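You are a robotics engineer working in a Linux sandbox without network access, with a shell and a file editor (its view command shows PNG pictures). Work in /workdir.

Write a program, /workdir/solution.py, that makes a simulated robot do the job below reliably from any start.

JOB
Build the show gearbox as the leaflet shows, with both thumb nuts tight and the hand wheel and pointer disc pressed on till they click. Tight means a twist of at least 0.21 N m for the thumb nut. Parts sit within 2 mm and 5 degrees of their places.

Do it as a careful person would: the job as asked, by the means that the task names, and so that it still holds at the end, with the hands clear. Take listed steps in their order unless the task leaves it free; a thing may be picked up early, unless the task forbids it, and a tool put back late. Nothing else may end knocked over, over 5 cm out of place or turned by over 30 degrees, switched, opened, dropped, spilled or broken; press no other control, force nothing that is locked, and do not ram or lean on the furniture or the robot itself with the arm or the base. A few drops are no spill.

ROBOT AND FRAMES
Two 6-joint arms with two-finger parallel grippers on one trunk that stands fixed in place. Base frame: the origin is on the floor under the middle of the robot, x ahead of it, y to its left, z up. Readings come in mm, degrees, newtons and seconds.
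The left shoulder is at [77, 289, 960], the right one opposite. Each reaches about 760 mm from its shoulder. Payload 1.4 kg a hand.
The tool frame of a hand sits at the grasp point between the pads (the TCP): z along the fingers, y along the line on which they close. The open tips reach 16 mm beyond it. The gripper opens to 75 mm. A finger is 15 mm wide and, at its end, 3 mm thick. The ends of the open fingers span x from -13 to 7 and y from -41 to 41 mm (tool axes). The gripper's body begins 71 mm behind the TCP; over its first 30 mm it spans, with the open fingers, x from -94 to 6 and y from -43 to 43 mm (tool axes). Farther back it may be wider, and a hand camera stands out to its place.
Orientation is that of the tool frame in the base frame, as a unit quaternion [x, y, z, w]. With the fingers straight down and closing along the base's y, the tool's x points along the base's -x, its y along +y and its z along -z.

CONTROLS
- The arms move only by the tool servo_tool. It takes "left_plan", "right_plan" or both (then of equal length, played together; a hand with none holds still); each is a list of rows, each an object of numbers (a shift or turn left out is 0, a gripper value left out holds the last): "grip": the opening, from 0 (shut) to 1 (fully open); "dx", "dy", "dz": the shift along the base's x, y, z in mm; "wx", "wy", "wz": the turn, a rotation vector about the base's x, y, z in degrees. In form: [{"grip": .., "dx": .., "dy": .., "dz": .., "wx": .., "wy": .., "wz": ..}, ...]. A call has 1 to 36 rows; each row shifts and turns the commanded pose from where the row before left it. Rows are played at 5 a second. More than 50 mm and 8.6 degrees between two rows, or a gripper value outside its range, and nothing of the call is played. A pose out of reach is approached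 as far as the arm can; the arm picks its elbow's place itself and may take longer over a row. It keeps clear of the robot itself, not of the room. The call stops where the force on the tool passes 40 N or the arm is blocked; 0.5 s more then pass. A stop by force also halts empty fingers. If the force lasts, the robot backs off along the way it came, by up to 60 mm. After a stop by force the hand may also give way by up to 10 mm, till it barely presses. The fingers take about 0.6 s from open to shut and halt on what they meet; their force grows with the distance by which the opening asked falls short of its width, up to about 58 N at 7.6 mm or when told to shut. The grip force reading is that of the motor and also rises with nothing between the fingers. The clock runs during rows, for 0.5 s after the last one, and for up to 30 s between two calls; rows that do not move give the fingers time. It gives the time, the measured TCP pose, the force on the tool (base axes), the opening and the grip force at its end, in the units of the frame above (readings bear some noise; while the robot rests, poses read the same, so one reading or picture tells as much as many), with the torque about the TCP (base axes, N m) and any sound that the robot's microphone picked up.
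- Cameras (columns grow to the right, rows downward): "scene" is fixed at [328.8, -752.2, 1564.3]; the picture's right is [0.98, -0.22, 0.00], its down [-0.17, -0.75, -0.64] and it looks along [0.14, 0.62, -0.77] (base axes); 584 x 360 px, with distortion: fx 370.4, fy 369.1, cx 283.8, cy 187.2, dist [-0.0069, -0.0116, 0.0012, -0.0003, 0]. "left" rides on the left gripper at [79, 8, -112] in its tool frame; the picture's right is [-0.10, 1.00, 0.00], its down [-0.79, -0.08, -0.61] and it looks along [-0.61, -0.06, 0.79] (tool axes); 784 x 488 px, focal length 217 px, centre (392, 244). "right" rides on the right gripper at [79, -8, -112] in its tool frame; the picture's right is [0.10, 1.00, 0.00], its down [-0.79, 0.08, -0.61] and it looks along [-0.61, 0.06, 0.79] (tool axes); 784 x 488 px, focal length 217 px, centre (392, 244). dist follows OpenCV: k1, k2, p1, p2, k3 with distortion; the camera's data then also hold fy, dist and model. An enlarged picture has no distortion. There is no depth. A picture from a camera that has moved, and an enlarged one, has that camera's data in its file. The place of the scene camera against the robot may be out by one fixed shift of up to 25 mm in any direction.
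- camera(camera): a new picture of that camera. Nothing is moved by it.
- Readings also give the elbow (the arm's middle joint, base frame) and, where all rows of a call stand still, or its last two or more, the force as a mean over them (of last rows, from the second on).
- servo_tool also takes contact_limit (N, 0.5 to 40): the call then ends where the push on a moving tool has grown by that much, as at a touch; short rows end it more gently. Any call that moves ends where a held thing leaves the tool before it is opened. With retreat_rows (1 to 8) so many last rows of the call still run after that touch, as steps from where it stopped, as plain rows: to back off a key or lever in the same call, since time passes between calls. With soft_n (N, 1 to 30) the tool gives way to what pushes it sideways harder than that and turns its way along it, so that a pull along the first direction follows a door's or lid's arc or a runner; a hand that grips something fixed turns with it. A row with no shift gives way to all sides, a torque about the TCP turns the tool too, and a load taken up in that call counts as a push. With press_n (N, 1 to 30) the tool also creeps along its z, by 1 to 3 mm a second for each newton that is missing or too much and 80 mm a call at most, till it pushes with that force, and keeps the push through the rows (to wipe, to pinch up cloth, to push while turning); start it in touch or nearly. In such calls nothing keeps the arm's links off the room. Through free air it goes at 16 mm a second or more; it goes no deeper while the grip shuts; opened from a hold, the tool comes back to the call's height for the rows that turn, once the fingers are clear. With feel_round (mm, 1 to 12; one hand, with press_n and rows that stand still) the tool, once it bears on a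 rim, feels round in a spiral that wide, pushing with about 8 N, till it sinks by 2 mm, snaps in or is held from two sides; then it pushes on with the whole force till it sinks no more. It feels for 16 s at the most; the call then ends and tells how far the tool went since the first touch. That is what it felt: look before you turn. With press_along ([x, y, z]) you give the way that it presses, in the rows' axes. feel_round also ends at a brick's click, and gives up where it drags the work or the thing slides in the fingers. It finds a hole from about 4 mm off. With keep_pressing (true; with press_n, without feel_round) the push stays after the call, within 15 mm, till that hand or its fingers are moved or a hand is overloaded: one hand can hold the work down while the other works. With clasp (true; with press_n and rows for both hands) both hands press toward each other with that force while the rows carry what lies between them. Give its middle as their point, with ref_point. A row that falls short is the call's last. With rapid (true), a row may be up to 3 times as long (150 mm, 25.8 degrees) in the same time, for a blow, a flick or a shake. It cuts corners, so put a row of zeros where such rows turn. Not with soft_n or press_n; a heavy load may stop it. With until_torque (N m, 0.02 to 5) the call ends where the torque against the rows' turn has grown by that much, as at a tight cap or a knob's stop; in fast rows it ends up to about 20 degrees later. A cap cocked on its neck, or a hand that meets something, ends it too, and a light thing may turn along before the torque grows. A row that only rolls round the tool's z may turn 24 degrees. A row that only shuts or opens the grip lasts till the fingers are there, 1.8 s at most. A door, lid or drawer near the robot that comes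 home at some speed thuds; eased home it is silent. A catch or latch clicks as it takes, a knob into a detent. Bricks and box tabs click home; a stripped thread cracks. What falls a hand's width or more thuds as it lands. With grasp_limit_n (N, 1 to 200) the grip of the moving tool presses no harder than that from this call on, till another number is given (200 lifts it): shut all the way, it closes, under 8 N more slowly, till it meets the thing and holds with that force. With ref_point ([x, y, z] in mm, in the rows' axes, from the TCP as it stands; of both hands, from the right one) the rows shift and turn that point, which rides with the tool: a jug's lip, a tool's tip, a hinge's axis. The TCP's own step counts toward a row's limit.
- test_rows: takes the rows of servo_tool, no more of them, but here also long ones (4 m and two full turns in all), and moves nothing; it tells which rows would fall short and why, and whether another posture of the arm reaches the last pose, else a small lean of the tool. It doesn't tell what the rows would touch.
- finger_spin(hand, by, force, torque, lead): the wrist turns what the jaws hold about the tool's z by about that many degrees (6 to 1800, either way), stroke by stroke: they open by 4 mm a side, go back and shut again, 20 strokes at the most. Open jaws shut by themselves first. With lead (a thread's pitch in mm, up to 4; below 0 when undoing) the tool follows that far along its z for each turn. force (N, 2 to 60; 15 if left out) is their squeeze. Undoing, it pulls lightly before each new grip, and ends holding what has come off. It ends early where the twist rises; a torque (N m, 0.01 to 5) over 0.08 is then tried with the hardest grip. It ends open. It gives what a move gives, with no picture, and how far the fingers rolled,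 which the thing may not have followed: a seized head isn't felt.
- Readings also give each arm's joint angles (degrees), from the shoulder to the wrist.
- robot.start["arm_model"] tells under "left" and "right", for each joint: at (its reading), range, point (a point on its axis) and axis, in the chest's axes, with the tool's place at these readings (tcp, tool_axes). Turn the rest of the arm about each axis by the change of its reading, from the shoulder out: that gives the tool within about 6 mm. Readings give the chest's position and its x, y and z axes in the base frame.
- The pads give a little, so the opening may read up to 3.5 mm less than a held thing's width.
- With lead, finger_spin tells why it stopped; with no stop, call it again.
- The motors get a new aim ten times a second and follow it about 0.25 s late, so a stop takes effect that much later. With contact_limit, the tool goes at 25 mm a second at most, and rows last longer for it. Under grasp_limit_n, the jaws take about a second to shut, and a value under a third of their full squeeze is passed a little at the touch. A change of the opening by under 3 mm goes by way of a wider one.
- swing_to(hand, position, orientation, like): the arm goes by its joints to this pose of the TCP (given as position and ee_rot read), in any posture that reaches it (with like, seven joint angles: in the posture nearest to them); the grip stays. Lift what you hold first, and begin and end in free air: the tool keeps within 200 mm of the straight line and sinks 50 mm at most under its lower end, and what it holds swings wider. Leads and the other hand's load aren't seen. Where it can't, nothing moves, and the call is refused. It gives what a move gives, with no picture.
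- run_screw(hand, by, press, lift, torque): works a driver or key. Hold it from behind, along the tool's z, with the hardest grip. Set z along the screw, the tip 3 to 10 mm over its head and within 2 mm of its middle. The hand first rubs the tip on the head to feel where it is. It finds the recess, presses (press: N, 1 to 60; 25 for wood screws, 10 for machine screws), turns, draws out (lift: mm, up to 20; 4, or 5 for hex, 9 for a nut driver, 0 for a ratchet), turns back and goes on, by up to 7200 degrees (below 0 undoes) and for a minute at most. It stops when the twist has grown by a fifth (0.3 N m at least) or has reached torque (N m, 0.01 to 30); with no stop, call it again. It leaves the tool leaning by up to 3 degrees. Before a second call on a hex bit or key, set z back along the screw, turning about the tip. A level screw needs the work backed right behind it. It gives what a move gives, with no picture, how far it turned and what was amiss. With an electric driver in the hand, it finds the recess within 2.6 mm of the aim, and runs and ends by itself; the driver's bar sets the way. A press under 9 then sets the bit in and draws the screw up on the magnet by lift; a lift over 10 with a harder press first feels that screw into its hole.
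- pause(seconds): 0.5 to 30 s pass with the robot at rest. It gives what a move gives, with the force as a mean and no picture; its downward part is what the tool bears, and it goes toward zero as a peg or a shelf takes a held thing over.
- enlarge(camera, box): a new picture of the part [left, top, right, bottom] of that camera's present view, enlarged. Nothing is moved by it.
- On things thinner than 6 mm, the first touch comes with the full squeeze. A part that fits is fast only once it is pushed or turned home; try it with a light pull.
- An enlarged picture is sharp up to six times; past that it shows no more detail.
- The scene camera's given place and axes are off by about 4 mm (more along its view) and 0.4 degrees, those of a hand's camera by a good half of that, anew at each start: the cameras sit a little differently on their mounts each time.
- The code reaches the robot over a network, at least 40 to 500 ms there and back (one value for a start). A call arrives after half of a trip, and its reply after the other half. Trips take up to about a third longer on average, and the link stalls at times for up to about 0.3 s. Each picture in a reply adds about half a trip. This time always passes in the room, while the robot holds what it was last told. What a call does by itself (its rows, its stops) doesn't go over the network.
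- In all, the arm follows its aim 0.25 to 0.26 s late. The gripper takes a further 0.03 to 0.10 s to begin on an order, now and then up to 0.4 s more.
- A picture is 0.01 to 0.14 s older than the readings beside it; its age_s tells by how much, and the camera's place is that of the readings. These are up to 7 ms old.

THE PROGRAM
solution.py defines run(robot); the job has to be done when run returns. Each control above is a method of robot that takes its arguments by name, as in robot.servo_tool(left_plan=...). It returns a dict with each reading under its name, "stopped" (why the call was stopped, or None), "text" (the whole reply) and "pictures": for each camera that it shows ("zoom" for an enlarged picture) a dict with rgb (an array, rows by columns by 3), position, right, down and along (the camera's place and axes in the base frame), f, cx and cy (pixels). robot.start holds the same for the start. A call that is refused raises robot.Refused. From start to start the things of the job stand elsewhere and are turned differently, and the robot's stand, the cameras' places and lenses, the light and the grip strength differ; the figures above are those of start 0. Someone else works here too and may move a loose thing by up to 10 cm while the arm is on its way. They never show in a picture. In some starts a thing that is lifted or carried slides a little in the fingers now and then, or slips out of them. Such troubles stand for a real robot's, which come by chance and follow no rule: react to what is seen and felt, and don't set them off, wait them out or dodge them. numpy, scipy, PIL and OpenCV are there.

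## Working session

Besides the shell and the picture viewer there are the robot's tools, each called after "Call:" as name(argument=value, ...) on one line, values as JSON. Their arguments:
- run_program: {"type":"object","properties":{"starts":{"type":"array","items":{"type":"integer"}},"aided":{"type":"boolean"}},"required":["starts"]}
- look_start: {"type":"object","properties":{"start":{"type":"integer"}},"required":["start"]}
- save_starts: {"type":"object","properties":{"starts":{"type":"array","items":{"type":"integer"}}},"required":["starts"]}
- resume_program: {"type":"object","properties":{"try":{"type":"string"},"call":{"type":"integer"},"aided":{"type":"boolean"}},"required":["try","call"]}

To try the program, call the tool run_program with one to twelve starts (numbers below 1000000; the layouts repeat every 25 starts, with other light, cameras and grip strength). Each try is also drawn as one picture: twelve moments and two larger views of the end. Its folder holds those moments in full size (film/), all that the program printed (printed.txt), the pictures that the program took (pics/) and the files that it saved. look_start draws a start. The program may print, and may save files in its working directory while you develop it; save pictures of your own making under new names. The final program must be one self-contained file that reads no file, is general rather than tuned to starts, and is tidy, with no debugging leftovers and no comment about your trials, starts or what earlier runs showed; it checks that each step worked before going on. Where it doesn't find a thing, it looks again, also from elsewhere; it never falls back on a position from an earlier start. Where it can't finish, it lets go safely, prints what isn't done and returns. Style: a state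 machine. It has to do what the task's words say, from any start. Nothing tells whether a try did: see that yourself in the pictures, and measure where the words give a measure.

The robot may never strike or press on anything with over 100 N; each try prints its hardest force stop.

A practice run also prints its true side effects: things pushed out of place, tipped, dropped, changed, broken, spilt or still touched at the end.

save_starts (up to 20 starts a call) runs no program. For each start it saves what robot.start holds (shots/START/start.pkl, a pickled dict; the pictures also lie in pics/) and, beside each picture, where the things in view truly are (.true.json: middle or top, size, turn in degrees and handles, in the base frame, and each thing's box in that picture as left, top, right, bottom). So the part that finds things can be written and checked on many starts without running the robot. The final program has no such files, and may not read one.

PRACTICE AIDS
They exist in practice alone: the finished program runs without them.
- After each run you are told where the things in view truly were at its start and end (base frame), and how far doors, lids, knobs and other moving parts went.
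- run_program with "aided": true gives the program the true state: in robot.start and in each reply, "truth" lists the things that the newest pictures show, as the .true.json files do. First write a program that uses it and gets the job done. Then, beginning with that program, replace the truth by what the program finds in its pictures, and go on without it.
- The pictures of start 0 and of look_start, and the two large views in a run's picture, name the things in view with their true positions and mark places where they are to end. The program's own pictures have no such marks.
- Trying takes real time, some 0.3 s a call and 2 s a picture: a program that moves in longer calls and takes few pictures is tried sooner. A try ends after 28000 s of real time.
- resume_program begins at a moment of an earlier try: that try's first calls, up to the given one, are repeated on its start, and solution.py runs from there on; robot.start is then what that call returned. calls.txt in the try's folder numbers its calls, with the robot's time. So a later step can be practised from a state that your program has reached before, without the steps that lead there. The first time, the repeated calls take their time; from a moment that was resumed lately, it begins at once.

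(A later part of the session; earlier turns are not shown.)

```bash
cd /workdir && cat src/20_arm.py src/60_plan.py
```

```text
# ---------------------------------------------------------------- the arms

FULL_OPENING = 75.0
STILL = np.zeros(6)
PAD, WRIST = np.array([-1.0, 0.0, 7.0]), np.array([-44.0, 0.0, -200.0])
LINK_MASSES = np.array([0.0, 1.3, 1.0, 0.45, 0.4, 0.7])
JOINT_PLAY = np.array([0.10, 0.02, 0.02, 0.0, 0.07, 0.03])
JOINT_LAG = np.array([0.10, 0.32, 0.20, 0.18, 0.14, 0.14])  # by which friction keeps a joint behind its command
LEAST_ELBOW = 28.0  # the readings of a straighter arm can't be trusted
# What calibration finds for an arm: joint offsets, sag of joints 2 to 5 in degrees per N m,
# shift and turn of the arm's foot, and turn of the camera on its mount.
ERROR_MEAN = np.r_[np.zeros(6), 0.045, 0.015, 0.34, 0.48, np.zeros(9)]
ERROR_SPREAD = np.r_[1.5, 1.0, 1.0, 3.0, 3.0, 3.0, 0.02, 0.02, 0.12, 0.12,
                     10.0, 10.0, 10.0, 0.7, 0.7, 0.01, 0.2, 0.2, 0.2]


class Arm:
    """One arm: its kinematics, its calibrated errors and its moves in true room coordinates."""

    def __init__(self, robot, side):
        self.robot, self.side = robot, side
        self.outward = 1.0 if side == "left" else -1.0
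        start = robot.start
        model = start["arm_model"][side]
        chest = pose(start["chest position"], np.array(start["chest axes"]).T)
        self.used = [k for k, axis in enumerate(model["axis"]) if any(axis)]
        self.axes = unit(np.array(model["axis"])[self.used] @ chest[:3, :3].T)
        self.points = apply(chest, np.array(model["point"])[self.used])
        self.zero = np.array(model["at"])[self.used]
        self.limits = np.array(model["range"])[self.used]
        tool_axes = Rotation.from_matrix(np.array(model["tool_axes"]).T).as_matrix()
        self.zero_tool = chest @ pose(model["tcp"], tool_axes)
        self.foot = self.points[0]
        self.lens = View(start["pictures"][side])
        self.read_mount = inverse(self.zero_tool) @ self.lens.read
        self.mount_shift = np.zeros(3)
        self.errors = ERROR_MEAN.copy()
        self.joints, self.clicked, self.barred = self.zero, False, []
        self.play, self.lag, self.lead, self.strain = np.zeros((4, 6))
        self.update(start)

    # Kinematics.

    def chain(self, joints):
        """Tool pose, joint axes and points on them for these joint angles."""
        frame, axes, points = np.eye(4), np.empty((6, 3)), np.empty((6, 3))
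        for k in range(6):
            axes[k], points[k] = frame[:3, :3] @ self.axes[k], apply(frame, self.points[k])
            frame = frame @ turn_about(self.points[k], self.axes[k] * (joints[k] - self.zero[k]))
        return frame @ self.zero_tool, axes, points

    def jacobian(self, joints, point=None):
        """Step of a point that rides on the tool, per degree of each joint."""
        tool, axes, points = self.chain(joints)
        point = tool[:3, 3] if point is None else point
        return np.c_[np.radians(np.cross(axes, point - points)), axes].T

    def solve(self, tool):
        """Joint angles for a tool pose, elbow up, or None if the links are too short."""
        joints = np.array([heading(apply(tool, WRIST) - self.foot) * self.axes[0, 2], 35, 80, 50, 90, 0])
        for _ in range(25):
            miss = difference(tool, self.chain(joints)[0])
            if np.abs(miss).max() < 0.01:
                return joints
            step = np.linalg.lstsq(self.jacobian(joints), miss, rcond=1e-4)[0]
            joints = joints + step * min(1.0, 35 / np.abs(step).max())
            joints[2] = max(joints[2], 16.0)
        return None

    def may_reach(self, tool):
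        """A quick test of a pose: not too far, the camera clear of the robot's body, and not failed before."""
        wrist, tip, camera = apply(tool, [WRIST, PAD, self.read_mount[:3, 3]]) - self.foot
        by_trunk = camera[0] < 145 and camera[1] * self.outward < 210 and camera[2] < -30
        by_shoulder = norm(tip[:2]) < 210 and abs(wrap(heading(camera) - heading(tip))) > 15
        return (norm(wrist[:2]) < 590 and not by_trunk and not by_shoulder
                and all(norm(difference(tool, other)) > 5 for other in self.barred))

    def yaw_at(self, tool):
        """The hand's heading, counted so that the wrist can turn straight from one value to another."""
        ahead = heading(tool[:3, 3] - self.foot)
        return ahead + wrap(hand_angles(tool)[0] - ahead)

    def slack(self, tool):
        """Degrees that the tightest joint has to spare at this true tool pose; below 0: out of reach."""
        joints = self.solve(inverse(self.foot_error(self.errors)) @ tool)
        if joints is None:
            return -90.0
        joints = joints - self.errors[:6]
        return min(*(joints - self.limits[:, 0]), *(self.limits[:, 1] - joints), (joints[2] - LEAST_ELBOW) / 1.5)

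    def within_reach(self, tool):
        """The pose, shifted level toward the middle of the arm's range as far as it has to be."""
        offset = (tool[:3, 3] - self.foot) * [1, 1, 0]
        poses = (shifted(tool, share * (360 * unit(offset) - offset)) for share in np.linspace(0, 1, 21))
        return next((each for each in poses if self.slack(each) > 0.5), tool)

    # Readings against truth.

    def foot_error(self, errors):
        return shifted(turn_about(self.foot, errors[13:16]), errors[10:13])

    def correction(self, joints, play, errors):
        """The motion that takes a pose as it is read to where it truly is."""
        tool, axes, points = self.chain(joints)
        middles = np.r_[(points[:4] + points[1:5]) / 2, [points[5], apply(tool, [-35, 0, -90])]]
        weights = LINK_MASSES[:, None] * -9.81e-3 * UP
        loads = [np.cross(middles[k:] - points[k], weights[k:]).sum(0) @ axes[k] for k in range(1, 5)]
        bent = joints + play + errors[:6] + np.r_[0, errors[6:10] * loads, 0]
        return self.foot_error(errors) @ self.chain(bent)[0] @ inverse(tool)

    def mount(self, errors=None):
        errors = self.errors if errors is None else errors
        return turn_about(PAD, errors[16:19]) @ shifted(self.read_mount, self.mount_shift)

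    def camera_frame(self, view, errors):
        tool = view.read @ inverse(self.read_mount)
        return self.correction(view.joints, view.play, errors) @ tool @ self.mount(errors)

    def as_read(self, tool):
        """The readings of pose and joints at which the tool truly has this pose."""
        read = inverse(self.correction(self.joints, 0, self.errors)) @ tool
        if norm(difference(read, self.read)) < 15:
            joints = self.joints + np.linalg.solve(self.jacobian(self.joints), difference(read, self.read))
            return inverse(self.correction(joints, self.play, self.errors)) @ tool, joints
        joints = self.solve(inverse(self.foot_error(self.errors)) @ tool)
        joints = self.joints if joints is None else joints - self.errors[:6]
        return inverse(self.correction(joints, 0, self.errors)) @ tool, joints

    @property
    def tool(self):
        return self.correction(self.joints, self.play, self.errors) @ self.read

    def update(self, reply):
        def reading(name):
            return np.array(reply[f"{self.side}_{name}"], float)

        joints = reading("joint angles")[self.used]
        self.play = np.clip(self.play - (joints - self.joints), -JOINT_PLAY, JOINT_PLAY)
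        self.joints = joints
        self.read = pose(reading("position"), Rotation.from_quat(reading("ee_rot")).as_matrix())
        self.force = reading("mean force" if f"{self.side}_mean force" in reply else "contact_force")
        self.twist, self.opening = float(reading("torque")[2]), float(reading("opening"))
        self.clicked |= bool(re.search("heard:.*(snap|click)", reply["text"]))
        self.reply = reply  # dev
        return reply

    # Moves and pictures.

    def play_rows(self, steps, opening=None, **options):
        """Plays steps of the commanded pose; False if they were cut short."""
        rows = [dict(zip(("dx", "dy", "dz", "wx", "wy", "wz"), map(float, step))) for step in steps]
        if opening is not None:
            rows[0]["grip"] = float(np.clip(opening / FULL_OPENING, 0, 1))
        aim = functools.reduce(nudged, steps, nudged(self.read, self.strain))
        for first in range(0, len(rows), 36):
            reply = self.update(self.robot.servo_tool(**{f"{self.side}_plan": rows[first:first + 36]}, **options))
            if reply["stopped"] or "out of reach" in reply["text"]:
                self.lag, self.lead, self.strain = np.zeros((3, 6))
                return False
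        self.strain = difference(aim, self.read)
        return True

    def move(self, *tools, stride=40.0, swing=8.0, settle=0, **options):
        """Goes through true tool poses in straight lines, leading each joint by its lag."""
        steps, at, self.strain = [], self.read, self.strain + self.lead
        for tool in tools:
            goal, joints = self.as_read(tool)
            slope, step = self.jacobian(joints), difference(goal, at)
            self.lag = np.clip(self.lag + 2 * np.linalg.solve(slope, step), -JOINT_LAG, JOINT_LAG)
            step, self.lead, at = step + slope @ self.lag - self.lead, slope @ self.lag, goal
            count = int(max(norm(step[:3]) / stride, norm(step[3:]) / swing)) + 1
            steps += [step / count] * count
        self.strain = self.strain - self.lead
        return self.play_rows(steps + [STILL] * settle, **options)

    def rise(self, height, **options):
        return self.move(self.within_reach(shifted(self.tool, height * UP)), **options)

    def steer(self, goal, drop):
        """Goes down by a step and takes off most of the miss from the line above a tool pose."""
        step = 0.7 * difference(goal, self.tool)
        step[2] = -drop
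        return self.move(nudged(self.tool, step), stride=5, swing=4)

    @property
    def bearing(self):
        """Whether the tool has come down on something since its strain was last set to zero."""
        return self.strain[2] < (-7 if self.force[2] > 3 else -13)

    def home_in(self, goal, point, tolerance):
        """Comes down onto a tool pose in shrinking steps, till a point of the tool is at its place."""
        self.strain, gain, drop = STILL, 1.0, 0.0
        for _ in range(10):
            miss = apply(self.tool, point) - apply(goal, point)
            note("   home", miss, difference(goal, self.tool)[3:], self.force, self.opening)  # dev
            if norm(miss[:2]) < tolerance and -2.2 < miss[2] < 1.5 or self.bearing:
                break
            gain *= 0.65 if np.sign(drop) * miss[2] < -2.2 else 1.0
            drop = 0.8 * miss[2] - 3 if miss[2] > 7 else 0.0 if -2.2 < miss[2] < 0 else gain * miss[2]
            if not self.steer(goal, drop):
                break
        return norm(apply(goal, point) - apply(self.tool, point)) < 3.5

    def relax(self):
        """Takes back what the command has gained on the tool, and any push that is left."""
        for _ in range(5):
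            count = int(norm(self.strain) / 8) + 1
            self.play_rows([-self.strain / count] * count)
            if self.force[2] < 3.5:
                break
            self.strain = np.r_[-1.5 * self.force[2] * UP, 0, 0, 0]
        self.strain = STILL

    def wiggle(self):
        """Leads the command round a widening spiral and back, so that a part that has caught on a rim slips in."""
        path = [np.r_[turn(45 * k * UP)[:, 0] * min(k / 2, 6, 2 * (22 - k)), 0, 0, 0] for k in range(23)]
        self.play_rows(np.diff(path, axis=0))

    def press(self, force):
        """Pushes straight down for three seconds; the robot takes the push off afterwards."""
        self.play_rows([STILL] * 15, press_n=force, press_along=[0, 0, -1])
        self.strain = STILL

    def grip(self, opening):
        self.play_rows([STILL], opening)

    def look(self, points=None, zoom=6.0):
        """A picture from the hand camera: the whole view, or enlarged round some room points."""
        if points is None:
            picture = self.robot.camera(camera=self.side)["pictures"][self.side]
        else:
            self.lens.frame = self.tool @ self.mount()
            picture = self.robot.enlarge(camera=self.side, box=box_round(self.lens, points, zoom))["pictures"]["zoom"]
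        view = View(picture)
        view.arm, view.joints, view.play, view.opening = self, self.joints, self.play, self.opening
        view.frame, view.read_mount = self.camera_frame(view, self.errors), inverse(self.read) @ view.read
        return view


def box_round(view, points, zoom):
    """The box of a view, of the view's own shape, that holds these points."""
    pixels = np.clip(view.project(points)[0], 0, view.size)
    low, high = pixels.min(0), pixels.max(0)
    size = view.size * np.clip(((high - low) / view.size).max(), 1 / zoom, 1)
    corner = np.clip((low + high - size) / 2, 0, view.size - size)
    return [int(round(value)) for value in np.r_[corner, corner + size]]
# ---------------------------------------------------------------- planning

FINGERTIP = block((-3, 6.3), (0, 3), (12, 15.8))
FINGER_SKIN = np.concatenate([skin(*each) for each in zip([FINGERTIP] + finger(1), (2, 2.5, 4, 5, 7))])
CAMERA = apply(pose([79, 0, -112], turn([0, -38, 0])), block((-14, 14), (-25, 25), (-14, 14)))
BODY_SKIN = np.concatenate([skin(block((-97, 10), (-48, 48), (-100, -66)), 8), skin(CAMERA, 5),
                            skin(block((0, 60), (-12, 12), (-120, -104)), 6)])


def hand_skin(opening):
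    one = FINGER_SKIN + [0, opening / 2, 0]
    return np.r_[one, one * [1, -1, 1], BODY_SKIN]


class Terrain:
    """The heights of all that stands on the bench, in 1 mm cells, and the same grown sideways by margins."""

    MARGINS, TRUNK, TALLEST_PART = (0, 1.5, 3, 5, 8, 14), (150, 400), PINION.shape.height

    def __init__(self, things, bench):
        heights, self.free = (cells.repeat(2, 0).repeat(2, 1) for cells in (bench.heights(), bench.free))
        solids = [apply(thing.frame, solid) for thing in things for solid in thing.kind.shape.solids]
        for corners in sorted(solids, key=lambda corners: corners[:, 2].max()):
            outline = cv2.convexHull(np.int32((corners[:, :2] - Mosaic.CORNER)[:, ::-1] * 16))
            cv2.fillConvexPoly(heights, outline, int(np.clip(corners[:, 2].max() - BENCH, 0, 255)), shift=4)
        self.maps = [cv2.dilate(heights, np.uint8(np.hypot(*np.mgrid[-14:15, -14:15]) <= margin))
                     for margin in self.MARGINS]

    def headroom(self, points, level):
        """How far the lowest of these points is above the terrain, grown by that level's margin."""
        cells = np.clip(np.int32(points[:, :2] - Mosaic.CORNER + 0.5), 0, np.array(self.maps[0].shape) - 1)
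        return np.min(points[:, 2] - BENCH - self.maps[level][cells[:, 0], cells[:, 1]])

    def clearance(self, points):
        """The greatest margin that these points keep; below 0 if they touch something."""
        if ((points[:, 0] < self.TRUNK[0]) & (np.abs(points[:, 1]) < self.TRUNK[1])).any():
            return -1
        return max([-1] + [margin for level, margin in enumerate(self.MARGINS) if self.headroom(points, level) > 0])

    def above(self, tool, points):
        """The tool pose raised until these points of the tool are well clear of everything."""
        return shifted(tool, max(10 - self.headroom(apply(tool, points), -2), 0) * UP)

    def route(self, arm, goal, points):
        """Tool poses up to the goal that take these points of the tool over all in between."""
        start = arm.tool
        swing = arm.yaw_at(goal) - arm.yaw_at(start)
        step = difference(turn_about(goal[:3, 3], -swing * UP) @ goal, start)
        count = int(max(norm(step[:2]) / 10, (abs(swing) + norm(step[3:])) / 4)) + 1
        poses = [nudged(nudged(start, share * step), np.r_[0, 0, 0, share * swing * UP])
                 for share in np.linspace(0, 1, count + 1)]
        needed = np.array([tool[2, 3] + 14 - self.headroom(apply(tool, points), -1) for tool in poses])
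        if norm(step[:2]) > 40:
            lowest = np.array([(points @ tool[2, :3]).min() for tool in poses])
            needed = np.maximum(needed, BENCH + self.TALLEST_PART + 12 - lowest)
        needed = ndimage.maximum_filter1d(needed, 9)
        needed = np.minimum(np.maximum.accumulate(needed), np.maximum.accumulate(needed[::-1])[::-1])
        lifted = [shifted(tool, max(height - tool[2, 3], 0) * UP) for tool, height in zip(poses, needed)]
        return [arm.within_reach(tool) for tool in lifted[:-1:3] + [lifted[-1], goal]]

    def free_spots(self, radius):
        """Well spread spots of the bench before the robot that have this much room, the roomiest first."""
        room, spots = ndimage.distance_transform_edt(self.free & (self.maps[0] == 0)), []

        def room_at(spot):
            return room[tuple(np.int32(spot[:2] - Mosaic.CORNER))]

        for spot in sorted(grid(([10, 0, 0], 12), ([0, 10, 0], 44)) + [400, 0, BENCH], key=room_at, reverse=True):
            if room_at(spot) > radius and all(norm(spot - other) > 90 for other in spots):
                spots.append(spot)
        return spots


def grasp_pose(kind, frame, yaw, tilt):
    """The tool pose whose pads are on a part's axis, as far down as its kind asks and the bench allows."""
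    rotation = hand_rotation(yaw, tilt)
    axis, tips = frame[:3, 2], (FINGERTIP - PAD) @ rotation.T
    pad = apply(frame, kind.tips * UP) - (tips @ axis).min() * axis
    if tilt > 60:  # at the very end of the reach, the very ends of the fingers hold
        pad -= 3 * rotation[:, 2]
    floor = BENCH if kind is BRIDGE else max(apply(frame, kind.shape.corners)[:, 2].min(), BENCH)
    pad[2] = max(pad[2], floor + 1 - tips[:, 2].min(), BENCH + 0.5 - ((CAMERA - PAD) @ rotation[2]).min())
    return pose(pad - rotation @ PAD, rotation)


def grasps(kind, frame, ahead):
    """Pairs of a pose that the part may be said to have and hand headings that all hold it alike."""
    if kind is BRIDGE:
        return [(frame, heading(frame[:3, 0]) + np.array([0, 180]))]
    if lean_of(frame) < 10:
        return [(frame, ahead + np.arange(0, 360, 10))]
    frames = [frame] + [turn_about(apply(frame, kind.shape.middle), 180 * UP) @ frame] * (kind in REVERSIBLE)
    return [(each, [heading(side * frame[:3, 2])]) for each in frames for side in (-1, 1)]


def spun(kind, frame, step):
    return [turn_about(apply(frame, kind.shape.middle), angle * UP) @ frame for angle in range(0, 360, step)]


@dataclass
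class Plan:
    """One move of a part: the arm, the part's pose in its tool frame, and the poses between which it goes."""
    cost: float = np.inf
    arm: Arm = None
    hold: np.ndarray = None
    source: np.ndarray = None
    target: np.ndarray = None
    to_seat: bool = True

    def __lt__(self, other):
        return self.cost < other.cost


class Planner:
    """Finds the grasps for one part that keep best clear of other things and of the joints' limits."""

    TILTS = (12, 20, 4, 28, -5, 34, 39, -15, 44, 48, 52, -27, -35, -41, 55, 58, 61.5)

    def __init__(self, arms, kind, terrain):
        self.arms, self.kind, self.terrain = arms, kind, terrain

    def cheapest(self, arm, tools, gap, rise, bound=np.inf):
        """The cost and the pose of the best of these for a hand open by a gap a side; None if all pass the bound."""
        def awkwardness(tool):
            yaw, tilt = hand_angles(tool)
            return (wrap(yaw - heading(tool[:3, 3] - arm.foot)) / 60) ** 2 + ((tilt - 12) / 20) ** 2 + 4 * (tilt > 50)

        best, points = None, hand_skin(self.kind.width + 2 * gap)
        for tool in sorted(filter(arm.may_reach, tools), key=awkwardness):
            cost = awkwardness(tool)
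            clearance = self.terrain.clearance(apply(tool, points)) if cost < bound else -1
            cost += 30 / (1 + clearance) ** 1.5 if clearance >= 0 else np.inf
            slack = min(arm.slack(tool), arm.slack(shifted(tool, rise * UP))) if cost < bound else -1
            if slack > 1 and cost + 12 / slack < bound:
                bound, best = cost + 12 / slack, tool
        return bound, best

    def delivery(self, arm, hold, targets, rise, bound=np.inf):
        cost, tool = self.cheapest(arm, [target @ inverse(hold) for target in targets], 3, rise, bound)
        return Plan() if tool is None else Plan(cost, arm, hold, target=tool @ hold)

    def pickings(self, source):
        """For each way to hold the part: the arm, the part's pose and the tool poses that give that hold."""
        top = apply(source, self.kind.shape.corners)[:, 2].max()
        for tilt, arm in itertools.product(self.TILTS, self.arms):
            for frame, yaws in grasps(self.kind, source, heading(source[:3, 3] - arm.foot)):
                tools = [grasp_pose(self.kind, frame, yaw, tilt) for yaw in yaws]
                if apply(tools[0], FINGERTIP)[:, 2].min() < top - 4:
                    yield arm, frame, tools

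    def can_pick(self, source, bound):
        return any(self.cheapest(arm, tools, 6, 50, bound)[0] < bound for arm, _, tools in self.pickings(source))

    def move(self, source, targets, rise=50):
        """The best way to take the part in one go to any of the targets."""
        best = Plan()
        for arm, frame, tools in self.pickings(source):
            cost, tool = self.cheapest(arm, tools, 6, 50, best.cost)
            if tool is not None:
                plan = self.delivery(arm, inverse(tool) @ frame, targets, rise, best.cost - cost)
                best = min(best, replace(plan, cost=cost + plan.cost, source=frame))
        return best

    def stops(self, frame):
        """Lists of poses at free spots of the bench: upright, or leaning as the part does now."""
        shape = self.kind.shape
        foot = np.r_[apply(frame, shape.middle)[:2], apply(frame, shape.corners)[:, 2].min()]
        for spot in self.terrain.free_spots(shape.ball[1] + 8):
            yield spun(self.kind, pose(spot), 15)
            if lean_of(frame) > 10:
                yield from ([each] for each in spun(self.kind, shifted(frame, spot - foot), 60))

    def toward(self, source, seats, rise):
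        """The first move toward a seat: straight there, or to a stop on the bench if that is much easier."""
        best = self.move(source, seats, rise)
        for stops in self.stops(source) if best.cost > 12 + lean_of(source) / 6 else ():
            first = self.move(source, stops)
            if first.cost + 8 < best.cost:
                onward = self.move(first.target, seats, rise).cost
                if onward == np.inf and lean_of(first.target) > 10:
                    onward = 10 + self.move(first.target, spun(self.kind, standing(first.target), 15)).cost
                best = min(best, replace(first, cost=first.cost + onward + 5, to_seat=False))
        return best

    def stroke(self, frame):
        """The arm and its tool poses, clockwise, for the longest easy turn of an upright part."""
        runs = []
        for tilt, arm in itertools.product(self.TILTS[:4], self.arms):
            tools = [grasp_pose(self.kind, frame, heading(frame[:3, 3] - arm.foot) + yaw, tilt)
                     for yaw in range(64, -65, -8)]
            gains = [(10 - self.cheapest(arm, [tool], 6, 40, 10)[0], tool) for tool in tools]
            for _, run in itertools.groupby(gains, key=lambda pair: pair[0] > 0):
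                gain, poses = zip(*run)
                runs.append((sum(gain), arm, poses))
        gain, arm, poses = max(runs, key=lambda run: run[0])
        return arm, poses if gain > 0 else ()
```

```bash
cd /workdir && cat tools/w.sh tools/n.sh tools/reg.py tools/ins.py; tools/w.sh 025_start146 890 920
```

```text
#!/bin/bash
# usage: w.sh run from to [exclude] : notes between two call numbers
/workdir/tools/n.sh $1 "${4:-candidate}" | awk -v a=$2 -v b=$3 '$1>=a && $1<=b' | cut -c1-${W:-170}
#!/bin/bash
# usage: n.sh run [grep -v patterns] : compact notes
r=$1; shift; grep -v -E -e '-- ' ${1:+-e "$1"} /workdir/runs/$r/notes.txt | sed 's/^\[\([0-9]*\) [0-9]*s\]/\1/; s/  */ /g; s/\[ /[/g; s/ \]/]/g' | cut -c1-220
"""reg.py RUN/inNNNN ... : show base registration, old (magenta) and new (green)"""
exec(open('/workdir/tools/dev.py').read())
I=[]
for f in sys.argv[1:]:
    vs,b=load_views(f'runs/{f}.pkl')
    hand=hand_bodies(vs[1].tool,b.arm.opening); hid=in_the_way([t for t in b.things if t is not b.base],hand)
    near=b.register(vs[:2],hand)
    I+=[overlay(v,[(BASE.shape,b.base.frame),(BASE.shape,near.frame)],1,hid(v)) for v in (vs[:1] if os.environ.get("ONE") else vs[:2])]
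show(tile(I,2))
import sys,re,glob,collections
C=collections.defaultdict(list)
for f in sorted(sum((glob.glob(f'/workdir/runs/{r}*/notes.txt') for r in sys.argv[1:]),[])):
    run=f.split('/')[-2][9:]; cur=None; ang=''
    for l in open(f):
        m=re.match(r'\[(\d+) \d+s\] +(.*)',l)
        if not m: continue
        n,t=m.groups()
        if t.startswith('plan'): kind=t[5:t.index('[')].strip()
        if t.startswith('-- insert'): cur=[]; n0=n; ang=''
        elif t.startswith('INJECT miss'): ang=f'@{float(t.split()[-1]):.0f}'
        elif cur is not None and t.startswith('lowered'): cur.append(f'{float(t.split()[1]):.0f}')
        elif cur is not None and t.startswith('rocked'): cur.append('r('+','.join(f'{float(x):.0f}' for x in re.findall(r'-?\d+\.?\d*',t)[:3])+')')
        elif cur is not None and t.startswith('--'):
            C[kind].append(len(cur))
            if len(cur)>1: print(run,n0,kind,ang,*cur,t[3:])
            cur=None
print({k:f'{sum(x>1 for x in v)}/{len(v)}' for k,v in C.items()})
890 home [-0.27 0.67 -1.24] [-0.1 -0.16 0.02] [-7.3 2.3 0.5] 64.0
891 grasp 50.5 52.6 [2.5 -1.13 0.34] [0.98 0.81 0. -0.25 0.16 -0.18]
893 carried 50.5 [0.16 -0.09 1.14] [0.71 0.43 23.79]
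896 register right [-0.55 0.17 -0.32] [-0.07 0.05 0.22] 0.76
896 register left [1.41 -1.21 0.47] [0.15 -0.02 -0.13] 0.71
896 in hand [-0.63 -0.15 0.59 -0.12 -0.06 -0.49] 0.83 slid [-0.63 -0.15 0.59 -0.12 -0.06 -0.49] 0.83
896 home [0.63 0.12 11.21] [-0.47 0.71 0.06] [0.16 -0.09 1.14] 50.5
897 home [-0.81 -1.06 3.86] [-0.04 -0.31 0.16] [0.2 0.6 1.2] 50.5
898 home [0.25 -0.02 0.17] [0.1 0.11 0.07] [-0.4 -0.1 -0.2] 50.5
899 down [0.6 0.59 8.82] [-0.5 0.3 0.6] [-0.48 -0.42 -0.66]
900 down [0.85 0.15 3.54] [-1.2 -1.1 1.8] [-1.34 0.06 -0.91]
901 down [1.96 0.02 0.57] [-0.8 0.6 2.3] [-2.92 0.23 -2.94]
902 ! servo_tool heard: snap
902 down [1.51 -0.27 -0.43] [-3. -0.8 8.3] [-3.51 -0.1 -6.97]
903 down [1.74 0.87 -1.02] [-5.1 -2.5 12.3] [-4.58 -1.17 -11.42]
903 lowered -1.02 10.0
904 press 12 [2.54 0.91 -1.2] [-7.84 -3.33 14.19] 0.98
905 press 20 [3.07 1.14 -1.79] [-12.91 -5.01 21.37] 1.34
906 ! servo_tool STOP stopped in row 11 (right hand): the force on the tool passed its limit at 41 N (the readings are from after the stop); the commanded pose is now the
906 press 30 [3.57 1. -0.53] [-19.61 -6.92 30.09] 1.92
913 register right [0.01 0.22 -0.36] [-0.01 0.01 0.] 0.8
913 register left [1.47 -1.51 0.84] [0.14 -0.04 -0.16] 0.71
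913 verify [0.2 -0.24 0.04 -0.01 -0.07 0.35] 0.84
913 === step 21
913 plan pointer disc [449.2 -415.14 749.64] right [-16.48 12.] [-2.71 11.88] 1.56 
916 hover [-0.27 -0.71 -0.02 -0.04 -0.03 0.03] 0.98
917 home [0.17 1.2 24.11] [-0.15 -0.26 0.32] [-1.33 0.44 0.59] 54.5
918 home [0.8 1.37 7.42] [-0.17 -0.01 -0.11] [0. -0.8 0.7] 54.5
919 home [-0.46 0.25 4.81] [-0.13 0.24 -0.12] [0.5 0.8 0.9] 54.5
920 home [-0.84 -0.24 -0.05] [0.16 -0.07 -0.07] [0.1 0. -0.6] 54.5
```

```bash
cd /workdir && python3 tools/ins.py 025; for r in 146 149 163 173; do echo "== $r"; n=$(grep -n "plan bridge" runs/025_start$r/notes.txt | head -1 | sed 's/.*\[\([0-9]*\) [0-9]*s\].*/\1/'); tools/w.sh 025_start$r $n $((n+60)) 'home|down' | head -24; done
```

```text
131 121 shaft  10 -1 release
131 156 shaft  8 8 9 -1 release
131 211 shaft  9 -1 release
131 578 bush  5 5 5 -1 release
137 97 shaft  11 10 -0 release
146 505 bridge plate  18 19 18 4 -1 release
149 99 shaft  10 -0 release
149 159 shaft  11 -1 release
149 511 bush  5 4 -1 release
150 472 bush  4 -1 release
159 242 input pinion  47 -0 release
163 122 shaft  10 -1 release
163 245 input pinion  47 -0 release
163 460 bridge plate  20 24 carry
163 499 bridge plate  18 18 17 -1 release
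163 578 bush  5 -1 release
173 170 shaft  10 -1 release
173 207 shaft  10 11 10 10 -0 release
173 541 short spacer  20 -1 release
173 723 bridge plate  18 17 17 18 -1 release
173 819 bush  5 -1 release
198 197 shaft  10 10 10 11 -1 release
198 513 yellow double gear  17 -0 release
198 676 bridge plate  18 18 23 carry
198 734 bush  13 -1 release
{'shaft': '10/41', 'short spacer': '1/20', 'long spacer': '0/10', 'input pinion': '2/10', 'blue double gear': '0/10', 'yellow double gear': '1/10', 'output gear': '0/10', 'pillar': '0/20', 'bridge plate': '5/14', 'bush': '6/20', 'thumb nut': '0/20', 'hand wheel': '0/10', 'pointer disc': '0/10'}
== 146
491 register right [-0.27 -0.27 0.02] [0.01 -0.02 0.01] 0.91
491 register left [0.99 -0.14 -0.22] [0.04 0.07 0.05] 0.74
491 verify [-0.24 -0.24 0.06 -0.14 -0.18 1.43] 0.94
491 === step 13
491 plan bridge plate [241.38 -281.99 755.17] left [-88.26 48.] [-89.73 47.98] 9.75 
494 hover [0.21 0.13 -0.3 0.04 0.01 -0.06] 0.85
499 grasp 35.3 53.7 [-0.42 1.24 0.72] [0.38 0.14 0.17 -0. 0. -0.01]
501 carried 35.3 [1.74 -2.14 -1.8] [50.27 23.14 11.82]
504 register left [0.85 -0.96 0.24] [-0.02 0.1 -0.11] 0.8
504 register right [-0.31 0.67 -0.48] [-0.15 -0.1 0.07] 0.66
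504 in hand [-0.11 0.58 -0.38 0.23 0.18 -0.17] 0.85 slid [-0.11 0.58 -0.38 0.23 0.18 -0.17] 0.85
516 lowered 17.63 19.0
523 lowered 18.6 19.0
532 lowered 18.47 19.0
544 lowered 4.2 19.0
545 wiggled [-0.79 1.09 -0.73] [-2.3 5.3 1.4] [-0.09 -0.95 -8.63]
546 lowered -1.11 19.0
== 149
442 register right [-0.26 -0.39 0.09] [-0.01 0.02 -0.02] 0.84
442 register left [1.55 2.39 -1.23] [0.08 -0.01 0.12] 0.69
442 verify [-0.33 -0.13 -0.07 0.07 0.06 -0.32] 0.99
442 === step 13
442 plan bridge plate [227.58 -185.32 755.16] right [84.13 -15.] [89.93 -14.92] 8.35 
445 hover [-0.15 -0.28 0.45 -0.17 0.02 -0.03] 0.8
450 grasp 35.5 54.2 [-0.59 0.77 -0.25] [-0.26 0.46 0.04 -0.16 0.01 -0.02]
452 carried 35.5 [0.81 0.51 -0.32] [65.99 2.13 17.4]
455 register right [-1.27 -0.14 0.01] [0.02 0.04 -0.14] 0.92
455 register left [2.49 2.3 -1.09] [0.14 -0.04 0.28] 0.7
455 in hand [0.01 -0.28 -0.32 0.08 -0.23 -0.08] 0.87 slid [0.01 -0.28 -0.32 0.08 -0.23 -0.08] 0.87
465 lowered -0.98 19.0
471 register right [-0.12 0.32 -0.24] [-0.08 0.06 0.11] 0.98
471 register left [2.7 2.04 -0.9] [0.22 -0.1 0.19] 0.69
471 verify [-0.45 0.07 0.19 -0.05 -0.08 -0.06] 0.88
471 === step 14
471 plan bush [526.16 -303.79 746.54] right [-0.45 12.] [13.15 12.07] 2.31 
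473 hover [0.35 -0.57 0.07 -0.06 -0.06 -0.49] 0.92
478 grasp 26.8 54.4 [-0.74 -0.05 0.17] [-0.34 0.62 -0.21 -0.01 -0. 0.01]
480 carried 26.8 [-0.99 -0.44 -0.14] [-0.85 0.12 34.72]
483 register right [1.47 0.16 0.22] [0.08 -0.14 -0.14] 0.76
483 register left [1.12 1.8 -0.95] [0.13 0.04 0.33] 0.7
483 in hand [-0.09 -0.01 0.08 -0.2 -0.13 -0.08] 0.86 slid [-0.09 -0.01 0.08 -0.2 -0.13 -0.08] 0.86
492 lowered -0.96 25.5
== 163
446 register right [0.09 -0.48 -0.25] [0.15 0. -0.03] 0.84
446 register left [-1.31 0.25 -0.95] [-0.02 -0.03 -0.05] 0.62
446 verify [-0.31 0.23 0.12 -0.04 0. 0.31] 0.98
446 === step 13
446 plan bridge plate [231.87 -19.77 755.01] left [-76.9 12.] [-89.33 12.14] 2.96 
449 hover [0.55 -1.23 0.48 0.01 -0. 0.05] 0.79
454 grasp 35.4 55.2 [0.13 0.46 0.91] [-0.17 0.19 -0.17 -0.14 0.02 0.]
456 carried 35.1 [-6.75 5.14 -2.25] [67.32 -1.99 22.16]
459 register left [2.54 -3.57 -0.26] [-0.21 -0.12 0.16] 0.51
459 register right [-3.13 2.74 0.5] [-0.04 0.11 -0.12] 0.7
459 in hand [0.1 1.31 -4.12 -0.95 0.3 -0.55] 0.56 slid [-0.07 0.6 -5.2 -0.96 -0.36 -0.55] 0.83
466 lowered 19.53 19.0
476 lowered 24.3 19.0
479 SETBACK bridge plate it doesn't go in
481 carried 35.1 [-3.82 2.98 -1.64] [57.48 9.11 8.99]
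484 register left [-0.12 -1.18 0.2] [0.02 0. 0.03] 0.58
484 register right [-3.3 3.63 0.58] [-0.08 0.09 -0.14] 0.71
484 in hand [-0.04 -0.33 -0.28 0.73 0.31 0.] 0.82 slid [-0.04 -0.33 -0.28 0.73 0.31 0.] 0.82
491 lowered 25.27 19.0
493 SETBACK bridge plate it doesn't go in
495 carried 35.1 [-6.76 5.4 -2.12] [60.44 6.99 16.49]
498 register left [-0.32 2.05 0.64] [-0.07 0.02 0.04] 0.83
498 register right [-2.84 2.02 -0.29] [0.02 0.08 -0.15] 0.7
498 in hand [0.08 0.29 0.34 -0. -0.03 0.06] 0.84 slid [0.08 0.29 0.34 -0. -0.03 0.06] 0.84
== 173
710 register right [-0.19 -0.59 0.18] [-0.02 0.08 -0.07] 0.89
710 register left [-0.6 1.93 -1.79] [0.07 0. 0.03] 0.69
710 verify [-0.33 -0.12 0.09 0.1 0.05 -0.11] 0.97
710 === step 13
710 plan bridge plate [455.85 -241.88 755.09] right [-268.77 12.] [88.78 12.08] 6.49 
712 hover [0.8 -0.5 0.16 0.09 0.04 -0.02] 0.91
717 grasp 35.3 52.7 [0.37 0.29 0.69] [-0.38 -0.82 -0.9 -0.05 0.07 0.]
719 carried 35.3 [2.25 -0.06 5.11] [12.78 -13.99 26.63]
722 register right [3.36 1.94 0.3] [0.13 -0.09 0.04] 1.0
722 register left [-4.06 0.46 -1.93] [-0.05 0.11 0.02] 0.68
722 in hand [-0. -0.94 -0.42 0.84 0.25 -0.] 0.85 slid [-0. -0.94 -0.42 0.84 0.25 -0.] 0.85
729 lowered 17.88 19.0
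738 lowered 16.96 19.0
745 lowered 17.22 19.0
752 lowered 17.52 19.0
763 lowered -1.23 19.0
769 register right [-2.32 -1.31 -0.14] [0.01 0.05 -0.06] 0.95
769 register left [-1.7 0.58 -1.83] [0.06 -0. 0.14] 0.77
769 verify [0.29 0.2 0.16 -0.05 -0.05 0.08] 0.9
769 === step 14
769 plan bush [412.73 -485.28 746.71] right [-27.73 20.] [14.51 19.95] 2.72 
```

```bash
cd /workdir && cat src/45_catalogue.py src/50_fit.py
```

```text
# ---------------------------------------------------------------- the hand and the kit

# Cross-sections of a finger: z and the range of x in the tool frame, and the range outward from its pad.
FINGER_SECTIONS = ((13.7, (-4.7, 6.3), (0, 2.5)), (-12, (-30.7, 6.8), (0.2, 7)), (-20, (-39, 6.8), (0.6, 10.3)),
                   (-49, (-72, 6.8), (2, 22)), (-69, (-95, 6.8), (2, 22)))


def finger(side, offset=0.0, pieces=4):
    sections = [block(xs, side * (offset + np.array(ys)), [z]) for z, xs, ys in FINGER_SECTIONS]
    return [np.concatenate(sections[k:k + 2]) for k in range(pieces)]


FINGERS = {side: Shape(finger(side), spacing=5) for side in (-1, 1)}
PALM = Shape([block((-94, 7), (-45, 45), (-100, -69)), drum(38, -230, -100, x=-44)], spacing=12)


def hand_bodies(tool, opening):
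    return [(PALM, tool)] + [(shape, tool @ pose([0, side * opening / 2, 0])) for side, shape in FINGERS.items()]


@dataclass(eq=False)
class Kind:
    """A kind of part, standing on the origin of its frame."""
    name: str
    colour: str
    shape: Shape
    width: float = 0.0   # across the grip
    tips: float = 0.0    # height down to which the fingertips reach
    spins: tuple = ()    # (step, count) of the turns that tell how it is turned; none if it is round
    leans: tuple = ()    # leans of its axis at which it rests when it has fallen over
    raised: float = 0.0  # height of the stand on which it is laid out

    def skin(self):
        return skin(self.shape.corners, 5)

    def resting(self, lean):
        """Its pose when it rests at this lean on the plane z = 0, with its middle over the origin."""
        rotation = turn([0, lean, 0])
        return pose(-np.r_[(rotation @ self.shape.middle)[:2], (self.shape.corners @ rotation[2]).min()], rotation)


def tube(radius, height):
    return Shape([drum(radius, 0, height, 0.5)], [(0, 4.3, height, 0.9)])


def sleeved_gear(teeth, height):
    return Shape(gear(teeth, 0, 11.5) + [drum(8, 1, height, 1.0)], [(0, 4.15, height, 0)])


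DECK, STUD, SHAFTS = 16.0, 108.0, (-60.0, -20.0, 20.0, 60.0)
SMALL_TOOTH, BIG_TOOTH = (360 / 66, 6), (360 / 126, 6)
DOUBLE_GEAR = Shape(gear(21, 0, 11.3) + gear(11, 11.3, 24), [(0, 4.15, 24, 0)])

BASE = Kind("base", "grey", Shape(
    [block((-125, 125), (-45, 45), (0, DECK))] + [np.r_[drum(4, 1, 71, x=x), ring(2.6, 73, x)] for x in (-STUD, STUD)],
    [(x, 4.1, DECK, 1.0) for x in SHAFTS], [ring(6.5, DECK, x, -36) for x in SHAFTS], 2), spins=((180, 2),))
HOLDER = Kind("shaft holder", "grey", Shape([block((-75, 75), (-20, 20), (0, 22))], spacing=2))
FULL_HOLDER = Kind("holder with the shafts", "grey", Shape(
    [HOLDER.shape.corners] + [drum(4, 5, 63, 0.9, x) for x in SHAFTS], spacing=2))
SHAFT = Kind("shaft", "grey", Shape([drum(4, 0, 58, 0.9)]), 8, 38, leans=(90,), raised=5)
SHORT = Kind("short spacer", "red", tube(8, 12.5), 16, 1.5, leans=(90,))
LONG = Kind("long spacer", "red", tube(8, 25), 16, 8, leans=(90,))
PINION = Kind("input pinion", "grey", sleeved_gear(11, 64), 16, 42, (SMALL_TOOTH,), (99,))
BLUE = Kind("blue double gear", "blue", DOUBLE_GEAR, 31, 13, (BIG_TOOTH, (360 / 21, 21)), (134, 180))
YELLOW = Kind("yellow double gear", "yellow", DOUBLE_GEAR, 31, 13, (BIG_TOOTH, (360 / 21, 21)), (134, 180))
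OUTPUT = Kind("output gear", "grey", sleeved_gear(21, 39), 16, 21, (BIG_TOOTH,), (127,))
PILLAR = Kind("pillar", "grey", tube(10, 38), 20, 20, leans=(90,))
BRIDGE = Kind("bridge plate", "grey", Shape(
    [block((-122, 122), (-18, 18), (0, 6))],
    [(side * x, radius, 6, 0.8) for side in (-1, 1) for x, radius in ((20, 4.5), (60, 11), (STUD, 4.5))],
    spacing=2), 36, -6, raised=12)
BUSH = Kind("bush", "brass", Shape([drum(14, 5.5, 13.5), drum(10.8, 0, 7, 0.8)], [(0, 8.3, 13.5, 0)]),
            28, 6.5, leans=(56, 90, 180))
NUT = Kind("thumb nut", "grey", Shape([knurled(13.1, 4.5, 14.8), drum(9, 0, 4.5)], [(0, 4.3, 14.8, 0)],
                                      [ring(13.1, 14.8)]), 28, 3, leans=(47, 90, 180))
WHEEL = Kind("hand wheel", "green", Shape([knurled(25.2, 10, 20), drum(12, 0, 10), drum(5, 17, 40, 1.0, 17)], [],
                                          [ring(25.2, 20)]), 52, 5, ((15, 24),), (37,))
POINTER = Kind("pointer disc", "orange", Shape([drum(21, 10, 19.5, 1.0), drum(12, 0, 10)]), 42, 5,
               leans=(49, 90, 180))
REST = Kind("bridge rest", "grey", Shape([block((x - 5, x + 5), (-25, 25), (0, 12)) for x in (-85, 85)]
                                         + [block((-80, 80), (-5, 5), (0, 3))], spacing=5))
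REVERSIBLE = (SHAFT, SHORT, LONG, PILLAR)
DRIVEN_BY = {BLUE: PINION, YELLOW: BLUE, OUTPUT: YELLOW}


@dataclass(frozen=True)
class Step:
    """What is done with a part, and its place in the frame of the base."""
    action: str
    kind: Kind
    x: float
    seat: float   # height of its foot when it is home
    entry: float  # height of its foot when it first meets its hole or pin


S1, S2, S3, S4 = SHAFTS
SHAFT_FOOT, THREAD_TOP, STUD_TOP, THREAD_PITCH = 5.0, 67.3, 73.0, 1.25
SHAFT_TOP, BRIDGE_TOP, SLEEVE_TOP = SHAFT_FOOT + 58, DECK + 44, DECK + 64
STEPS = (
    *(Step("fit", SHAFT, x, SHAFT_FOOT, DECK) for x in SHAFTS),
    Step("fit", SHORT, S3, DECK, SHAFT_TOP), Step("fit", LONG, S4, DECK, SHAFT_TOP),
    Step("fit", PINION, S1, DECK, SHAFT_TOP), Step("fit", BLUE, S2, DECK, SHAFT_TOP),
    Step("fit", YELLOW, S3, DECK + 12.5, SHAFT_TOP),
    Step("fit", SHORT, S2, DECK + 24, SHAFT_TOP), Step("fit", OUTPUT, S4, DECK + 25, SHAFT_TOP),
    *(Step("fit", PILLAR, x, DECK, STUD_TOP) for x in (-STUD, STUD)),
    Step("fit", BRIDGE, 0.0, DECK + 38, STUD_TOP),
    *(Step("fit", BUSH, x, BRIDGE_TOP - 5.5, SLEEVE_TOP) for x in (S1, S4)),
    *(Step(action, NUT, x, seat, STUD_TOP) for x in (-STUD, STUD)
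      for action, seat in (("fit", THREAD_TOP), ("tighten", BRIDGE_TOP))),
    *(Step("press on", kind, x, SLEEVE_TOP - 10, SLEEVE_TOP) for kind, x in ((WHEEL, S1), (POINTER, S4))),
)
# ---------------------------------------------------------------- fitting shapes to pictures


class Contour:
    """The edges of a shape that one view should show, other bodies being in the way."""

    def __init__(self, view, shape, frame, others=(), most=500):
        self.view, self.shape = view, shape
        index = shape.contour(apply(inverse(frame), view.eye))
        index = index[view.shows(*view.project(apply(frame, shape.points[index])), margin=3)]
        length = np.cumsum(shape.lengths[index])
        index = index[np.diff(length // max(0.6, length.max(initial=0) / most), prepend=-1) > 0]
        for other, place in others:
            own = inverse(place)
            index = index[~other.hides(apply(own @ frame, shape.points[index]), apply(own, view.eye), 0.8)]
        self.index, self.points, self.tangents = index, shape.points[index], shape.tangents[index]
        depth = view.project(apply(frame, self.points))[1]
        self.scale = view.focal / np.median(depth) if len(index) else 1.0

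    def drawn(self, frame):
        """Pixels of the edge points and the edges' normals there."""
        pixels = self.view.project(apply(frame, self.points))[0]
        along = unit(self.view.project(apply(frame, self.points + 0.1 * self.tangents))[0] - pixels)
        return pixels, along[:, ::-1] * [1, -1]

    def scores(self, frame, shifts, blur):
        """How well the picture's edges agree with the contour, for each shift of the shape."""
        points, wanted = apply(frame, self.points), np.float32(doubled(self.drawn(frame)[1])).ravel()
        field = edge_field(self.view, max(0.7, round(2 * blur * self.scale) / 2))
        seen = np.concatenate([sample(field, self.view.project(points + some[:, None])[0])
                               for some in np.array_split(shifts, len(shifts) // 100 + 1)])
        return (seen.reshape(len(shifts), -1) @ wanted - 128 * wanted.sum()) / (127 * len(points))

    def offsets(self, frame, reach):
        """Pixels along each normal to the likeliest edge within reach, and that edge's weight."""
        pixels, normals = self.drawn(frame)
        span = max(reach * self.scale, 1.5)
        steps = np.arange(-np.ceil(span) - 1.5, np.ceil(span) + 1.6, 0.5)
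        line = pixels[:, None] + steps[:, None] * normals[:, None]
        along = (normals[:, ::-1] * [1, -1])[:, None] * np.clip(0.3 * self.scale, 0.4, 2.0)
        colours = sum(sample(smoothed(self.view), line + side * along) for side in (-1, 0, 1)) / 3
        strength = norm(colours[:, 2:] - colours[:, :-2])
        before, here, after = strength[:, :-2], strength[:, 1:-1], strength[:, 2:]
        merit = ((here > before) & (here >= after)) * here * np.exp(-(steps[2:-2] / span) ** 2)
        best = np.arange(len(pixels)), merit.argmax(1)
        peak = 0.25 * (after[best] - before[best]) / np.maximum(2 * here[best] - before[best] - after[best], 1e-3)
        weight = (merit[best] > 0) * here[best] ** 3 / (here[best] ** 3 + 5.0 ** 3)
        return steps[2:-2][best[1]] + np.clip(peak, -0.5, 0.5), weight

    def slopes(self, frame, pivot):
        """Pixels along each normal per mm and degree that the shape moves about the pivot."""
        pixels, normals = self.drawn(frame)
        points = apply(frame, self.points)
        moves = [np.eye(3)[k] for k in range(3)] + [np.radians(np.cross(axis, points - pivot)) for axis in np.eye(3)]
        return np.stack([((self.view.project(points + 0.1 * move)[0] - pixels) * normals).sum(1) * 10
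                         for move in moves], 1)

    def equations(self, frame, reach):
        """Robust normal equations for the step that takes the shape onto the picture's edges."""
        slopes, (offsets, strength) = self.slopes(frame, frame[:3, 3]), self.offsets(frame, reach)
        noise = np.hypot(0.45, 0.1 * self.scale)
        weight = strength / (1 + (offsets / max(0.6 * reach * self.scale, 1.5 * noise)) ** 2) ** 2 / (3 * noise) ** 2
        return (slopes.T * weight) @ slopes, slopes.T @ (weight * offsets)


def doubled(normals):
    return np.stack([normals[..., 0] ** 2 - normals[..., 1] ** 2, 2 * normals[..., 0] * normals[..., 1]], -1)


@functools.lru_cache(8)
def smoothed(view):
    return cv2.GaussianBlur(view.rgb.astype(np.float32), (0, 0), 0.7)


def edge_field(view, blur):
    """Per pixel, the edge normal with its angle doubled, as bytes about 128: long on an edge, else short."""
    if blur not in view.cache:
        soft = cv2.GaussianBlur(view.rgb.astype(np.float32), (0, 0), blur)
        across, down = (cv2.Sobel(soft, -1, 1 - k, k, scale=1 / 8) for k in (0, 1))
        xx, yy, xy = (np.einsum("ijc,ijc->ij", a, b) for a, b in ((across, across), (down, down), (across, down)))
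        field = np.dstack([xx - yy, 2 * xy]) / (xx + yy + np.float32(12 / np.hypot(blur, 1)) ** 2)[..., None]
        view.cache[blur] = np.uint8(128.5 + 127 * field)
    return view.cache[blur]


@dataclass
class Fit:
    frame: np.ndarray
    support: float = 0.0   # the share of the shape's edges that the pictures bear out
    evidence: float = 0.0  # the same, counting for more where more edges show


def grid(*axes):
    """All sums of multiples of some steps; each axis is (step vector, count to either side)."""
    lines = [np.arange(-count, count + 1)[:, None] * np.asarray(step, float) for step, count in axes]
    return np.array([sum(parts) for parts in itertools.product(*lines)])


def box_grid(step, across, height):
    return grid(*zip(step * np.eye(3), np.int32(np.ceil(np.array([across, across, height]) / step))))


def search(shape, frames, views, shifts, others=lambda view: (), blur=0.4):
    """The best of some poses, each tried at all the shifts."""
    best = Fit(frames[0])
    for frame in frames:
        contours = [Contour(view, shape, frame, others(view), most=250) for view in views]
        weights = [len(contour.index) * min(contour.scale, 2.0) for contour in contours]
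        if sum(weights) > 10:
            scores = sum(weight * contour.scores(frame, shifts, blur)
                         for contour, weight in zip(contours, weights) if weight) / sum(weights)
            evidence = scores.max() * np.sqrt(sum(weights))
            if evidence > best.evidence:
                best = Fit(shifted(frame, shifts[scores.argmax()]), scores.max(), evidence)
    return best


def view_doubt(view, shape, frame):
    """Covariance of a shift that one view alone may ask for; it tells distance only by the shape's size."""
    ray = apply(frame, shape.middle) - view.eye
    return np.eye(3) * (0.001 * norm(ray)) ** 2 + np.outer(ray, ray) * (0.25 / shape.ball[1]) ** 2


def refine(shape, frame, views, doubt, others=lambda view: (), expected=None, pivot=(0, 0, 0),
           reaches=(1.2, 0.7, 0.4), discord=1.0):
    """Robust least-squares fit of a shape's edges to the views.

    doubt is the covariance, about the expected pose, of the pivot's place and of the turn round it;
    discord scales how far the views may disagree.
    """
    centred, slips = pose(pivot), np.zeros((len(views), 3))
    expected = (frame if expected is None else expected) @ centred
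    prior = np.linalg.inv(block_diag(doubt, *(discord ** 2 * view_doubt(view, shape, frame) for view in views)))
    for reach in reaches:
        rows = []
        for view, slip, own in zip(views, slips, np.eye(len(views))):
            place = shifted(frame, slip)
            contour = Contour(view, shape, place, others(view))
            if len(contour.index) > 8:
                slopes = contour.slopes(place, apply(place, pivot))
                rows.append((np.c_[slopes, np.kron(own, slopes[:, :3])], *contour.offsets(place, reach),
                             np.full(len(slopes), contour.scale)))
        if not rows:
            return Fit(frame)
        slopes, offsets, strength, scale = map(np.concatenate, zip(*rows))
        noise, step = np.hypot(0.45, 0.1 * scale), np.zeros(len(prior))
        pull = prior @ np.r_[difference(expected, frame @ centred), -slips.ravel()]
        for tolerance in (reach * scale, 0.5 * reach * scale, 0.25 * reach * scale, 0, 0):
            agreement = 1 / (1 + ((offsets - slopes @ step) / (1.5 * np.maximum(tolerance, noise))) ** 2) ** 2
            weighted = slopes.T * (strength * agreement / (2 * noise) ** 2)
            step = np.linalg.solve(prior + weighted @ slopes, pull + weighted @ offsets)
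        frame, slips = nudged(frame @ centred, step[:6]) @ inverse(centred), slips + step[6:].reshape(-1, 3)
    weights = np.minimum(scale, 2.0)
    support = np.average(strength * (np.abs(offsets - slopes @ step) < 2 * noise), weights=weights)
    return Fit(frame, support, support * np.sqrt(weights.sum()))


def spread(across, height, lean, spin):
    return np.diag(np.array([across, across, height, lean, lean, spin], float) ** 2)
```

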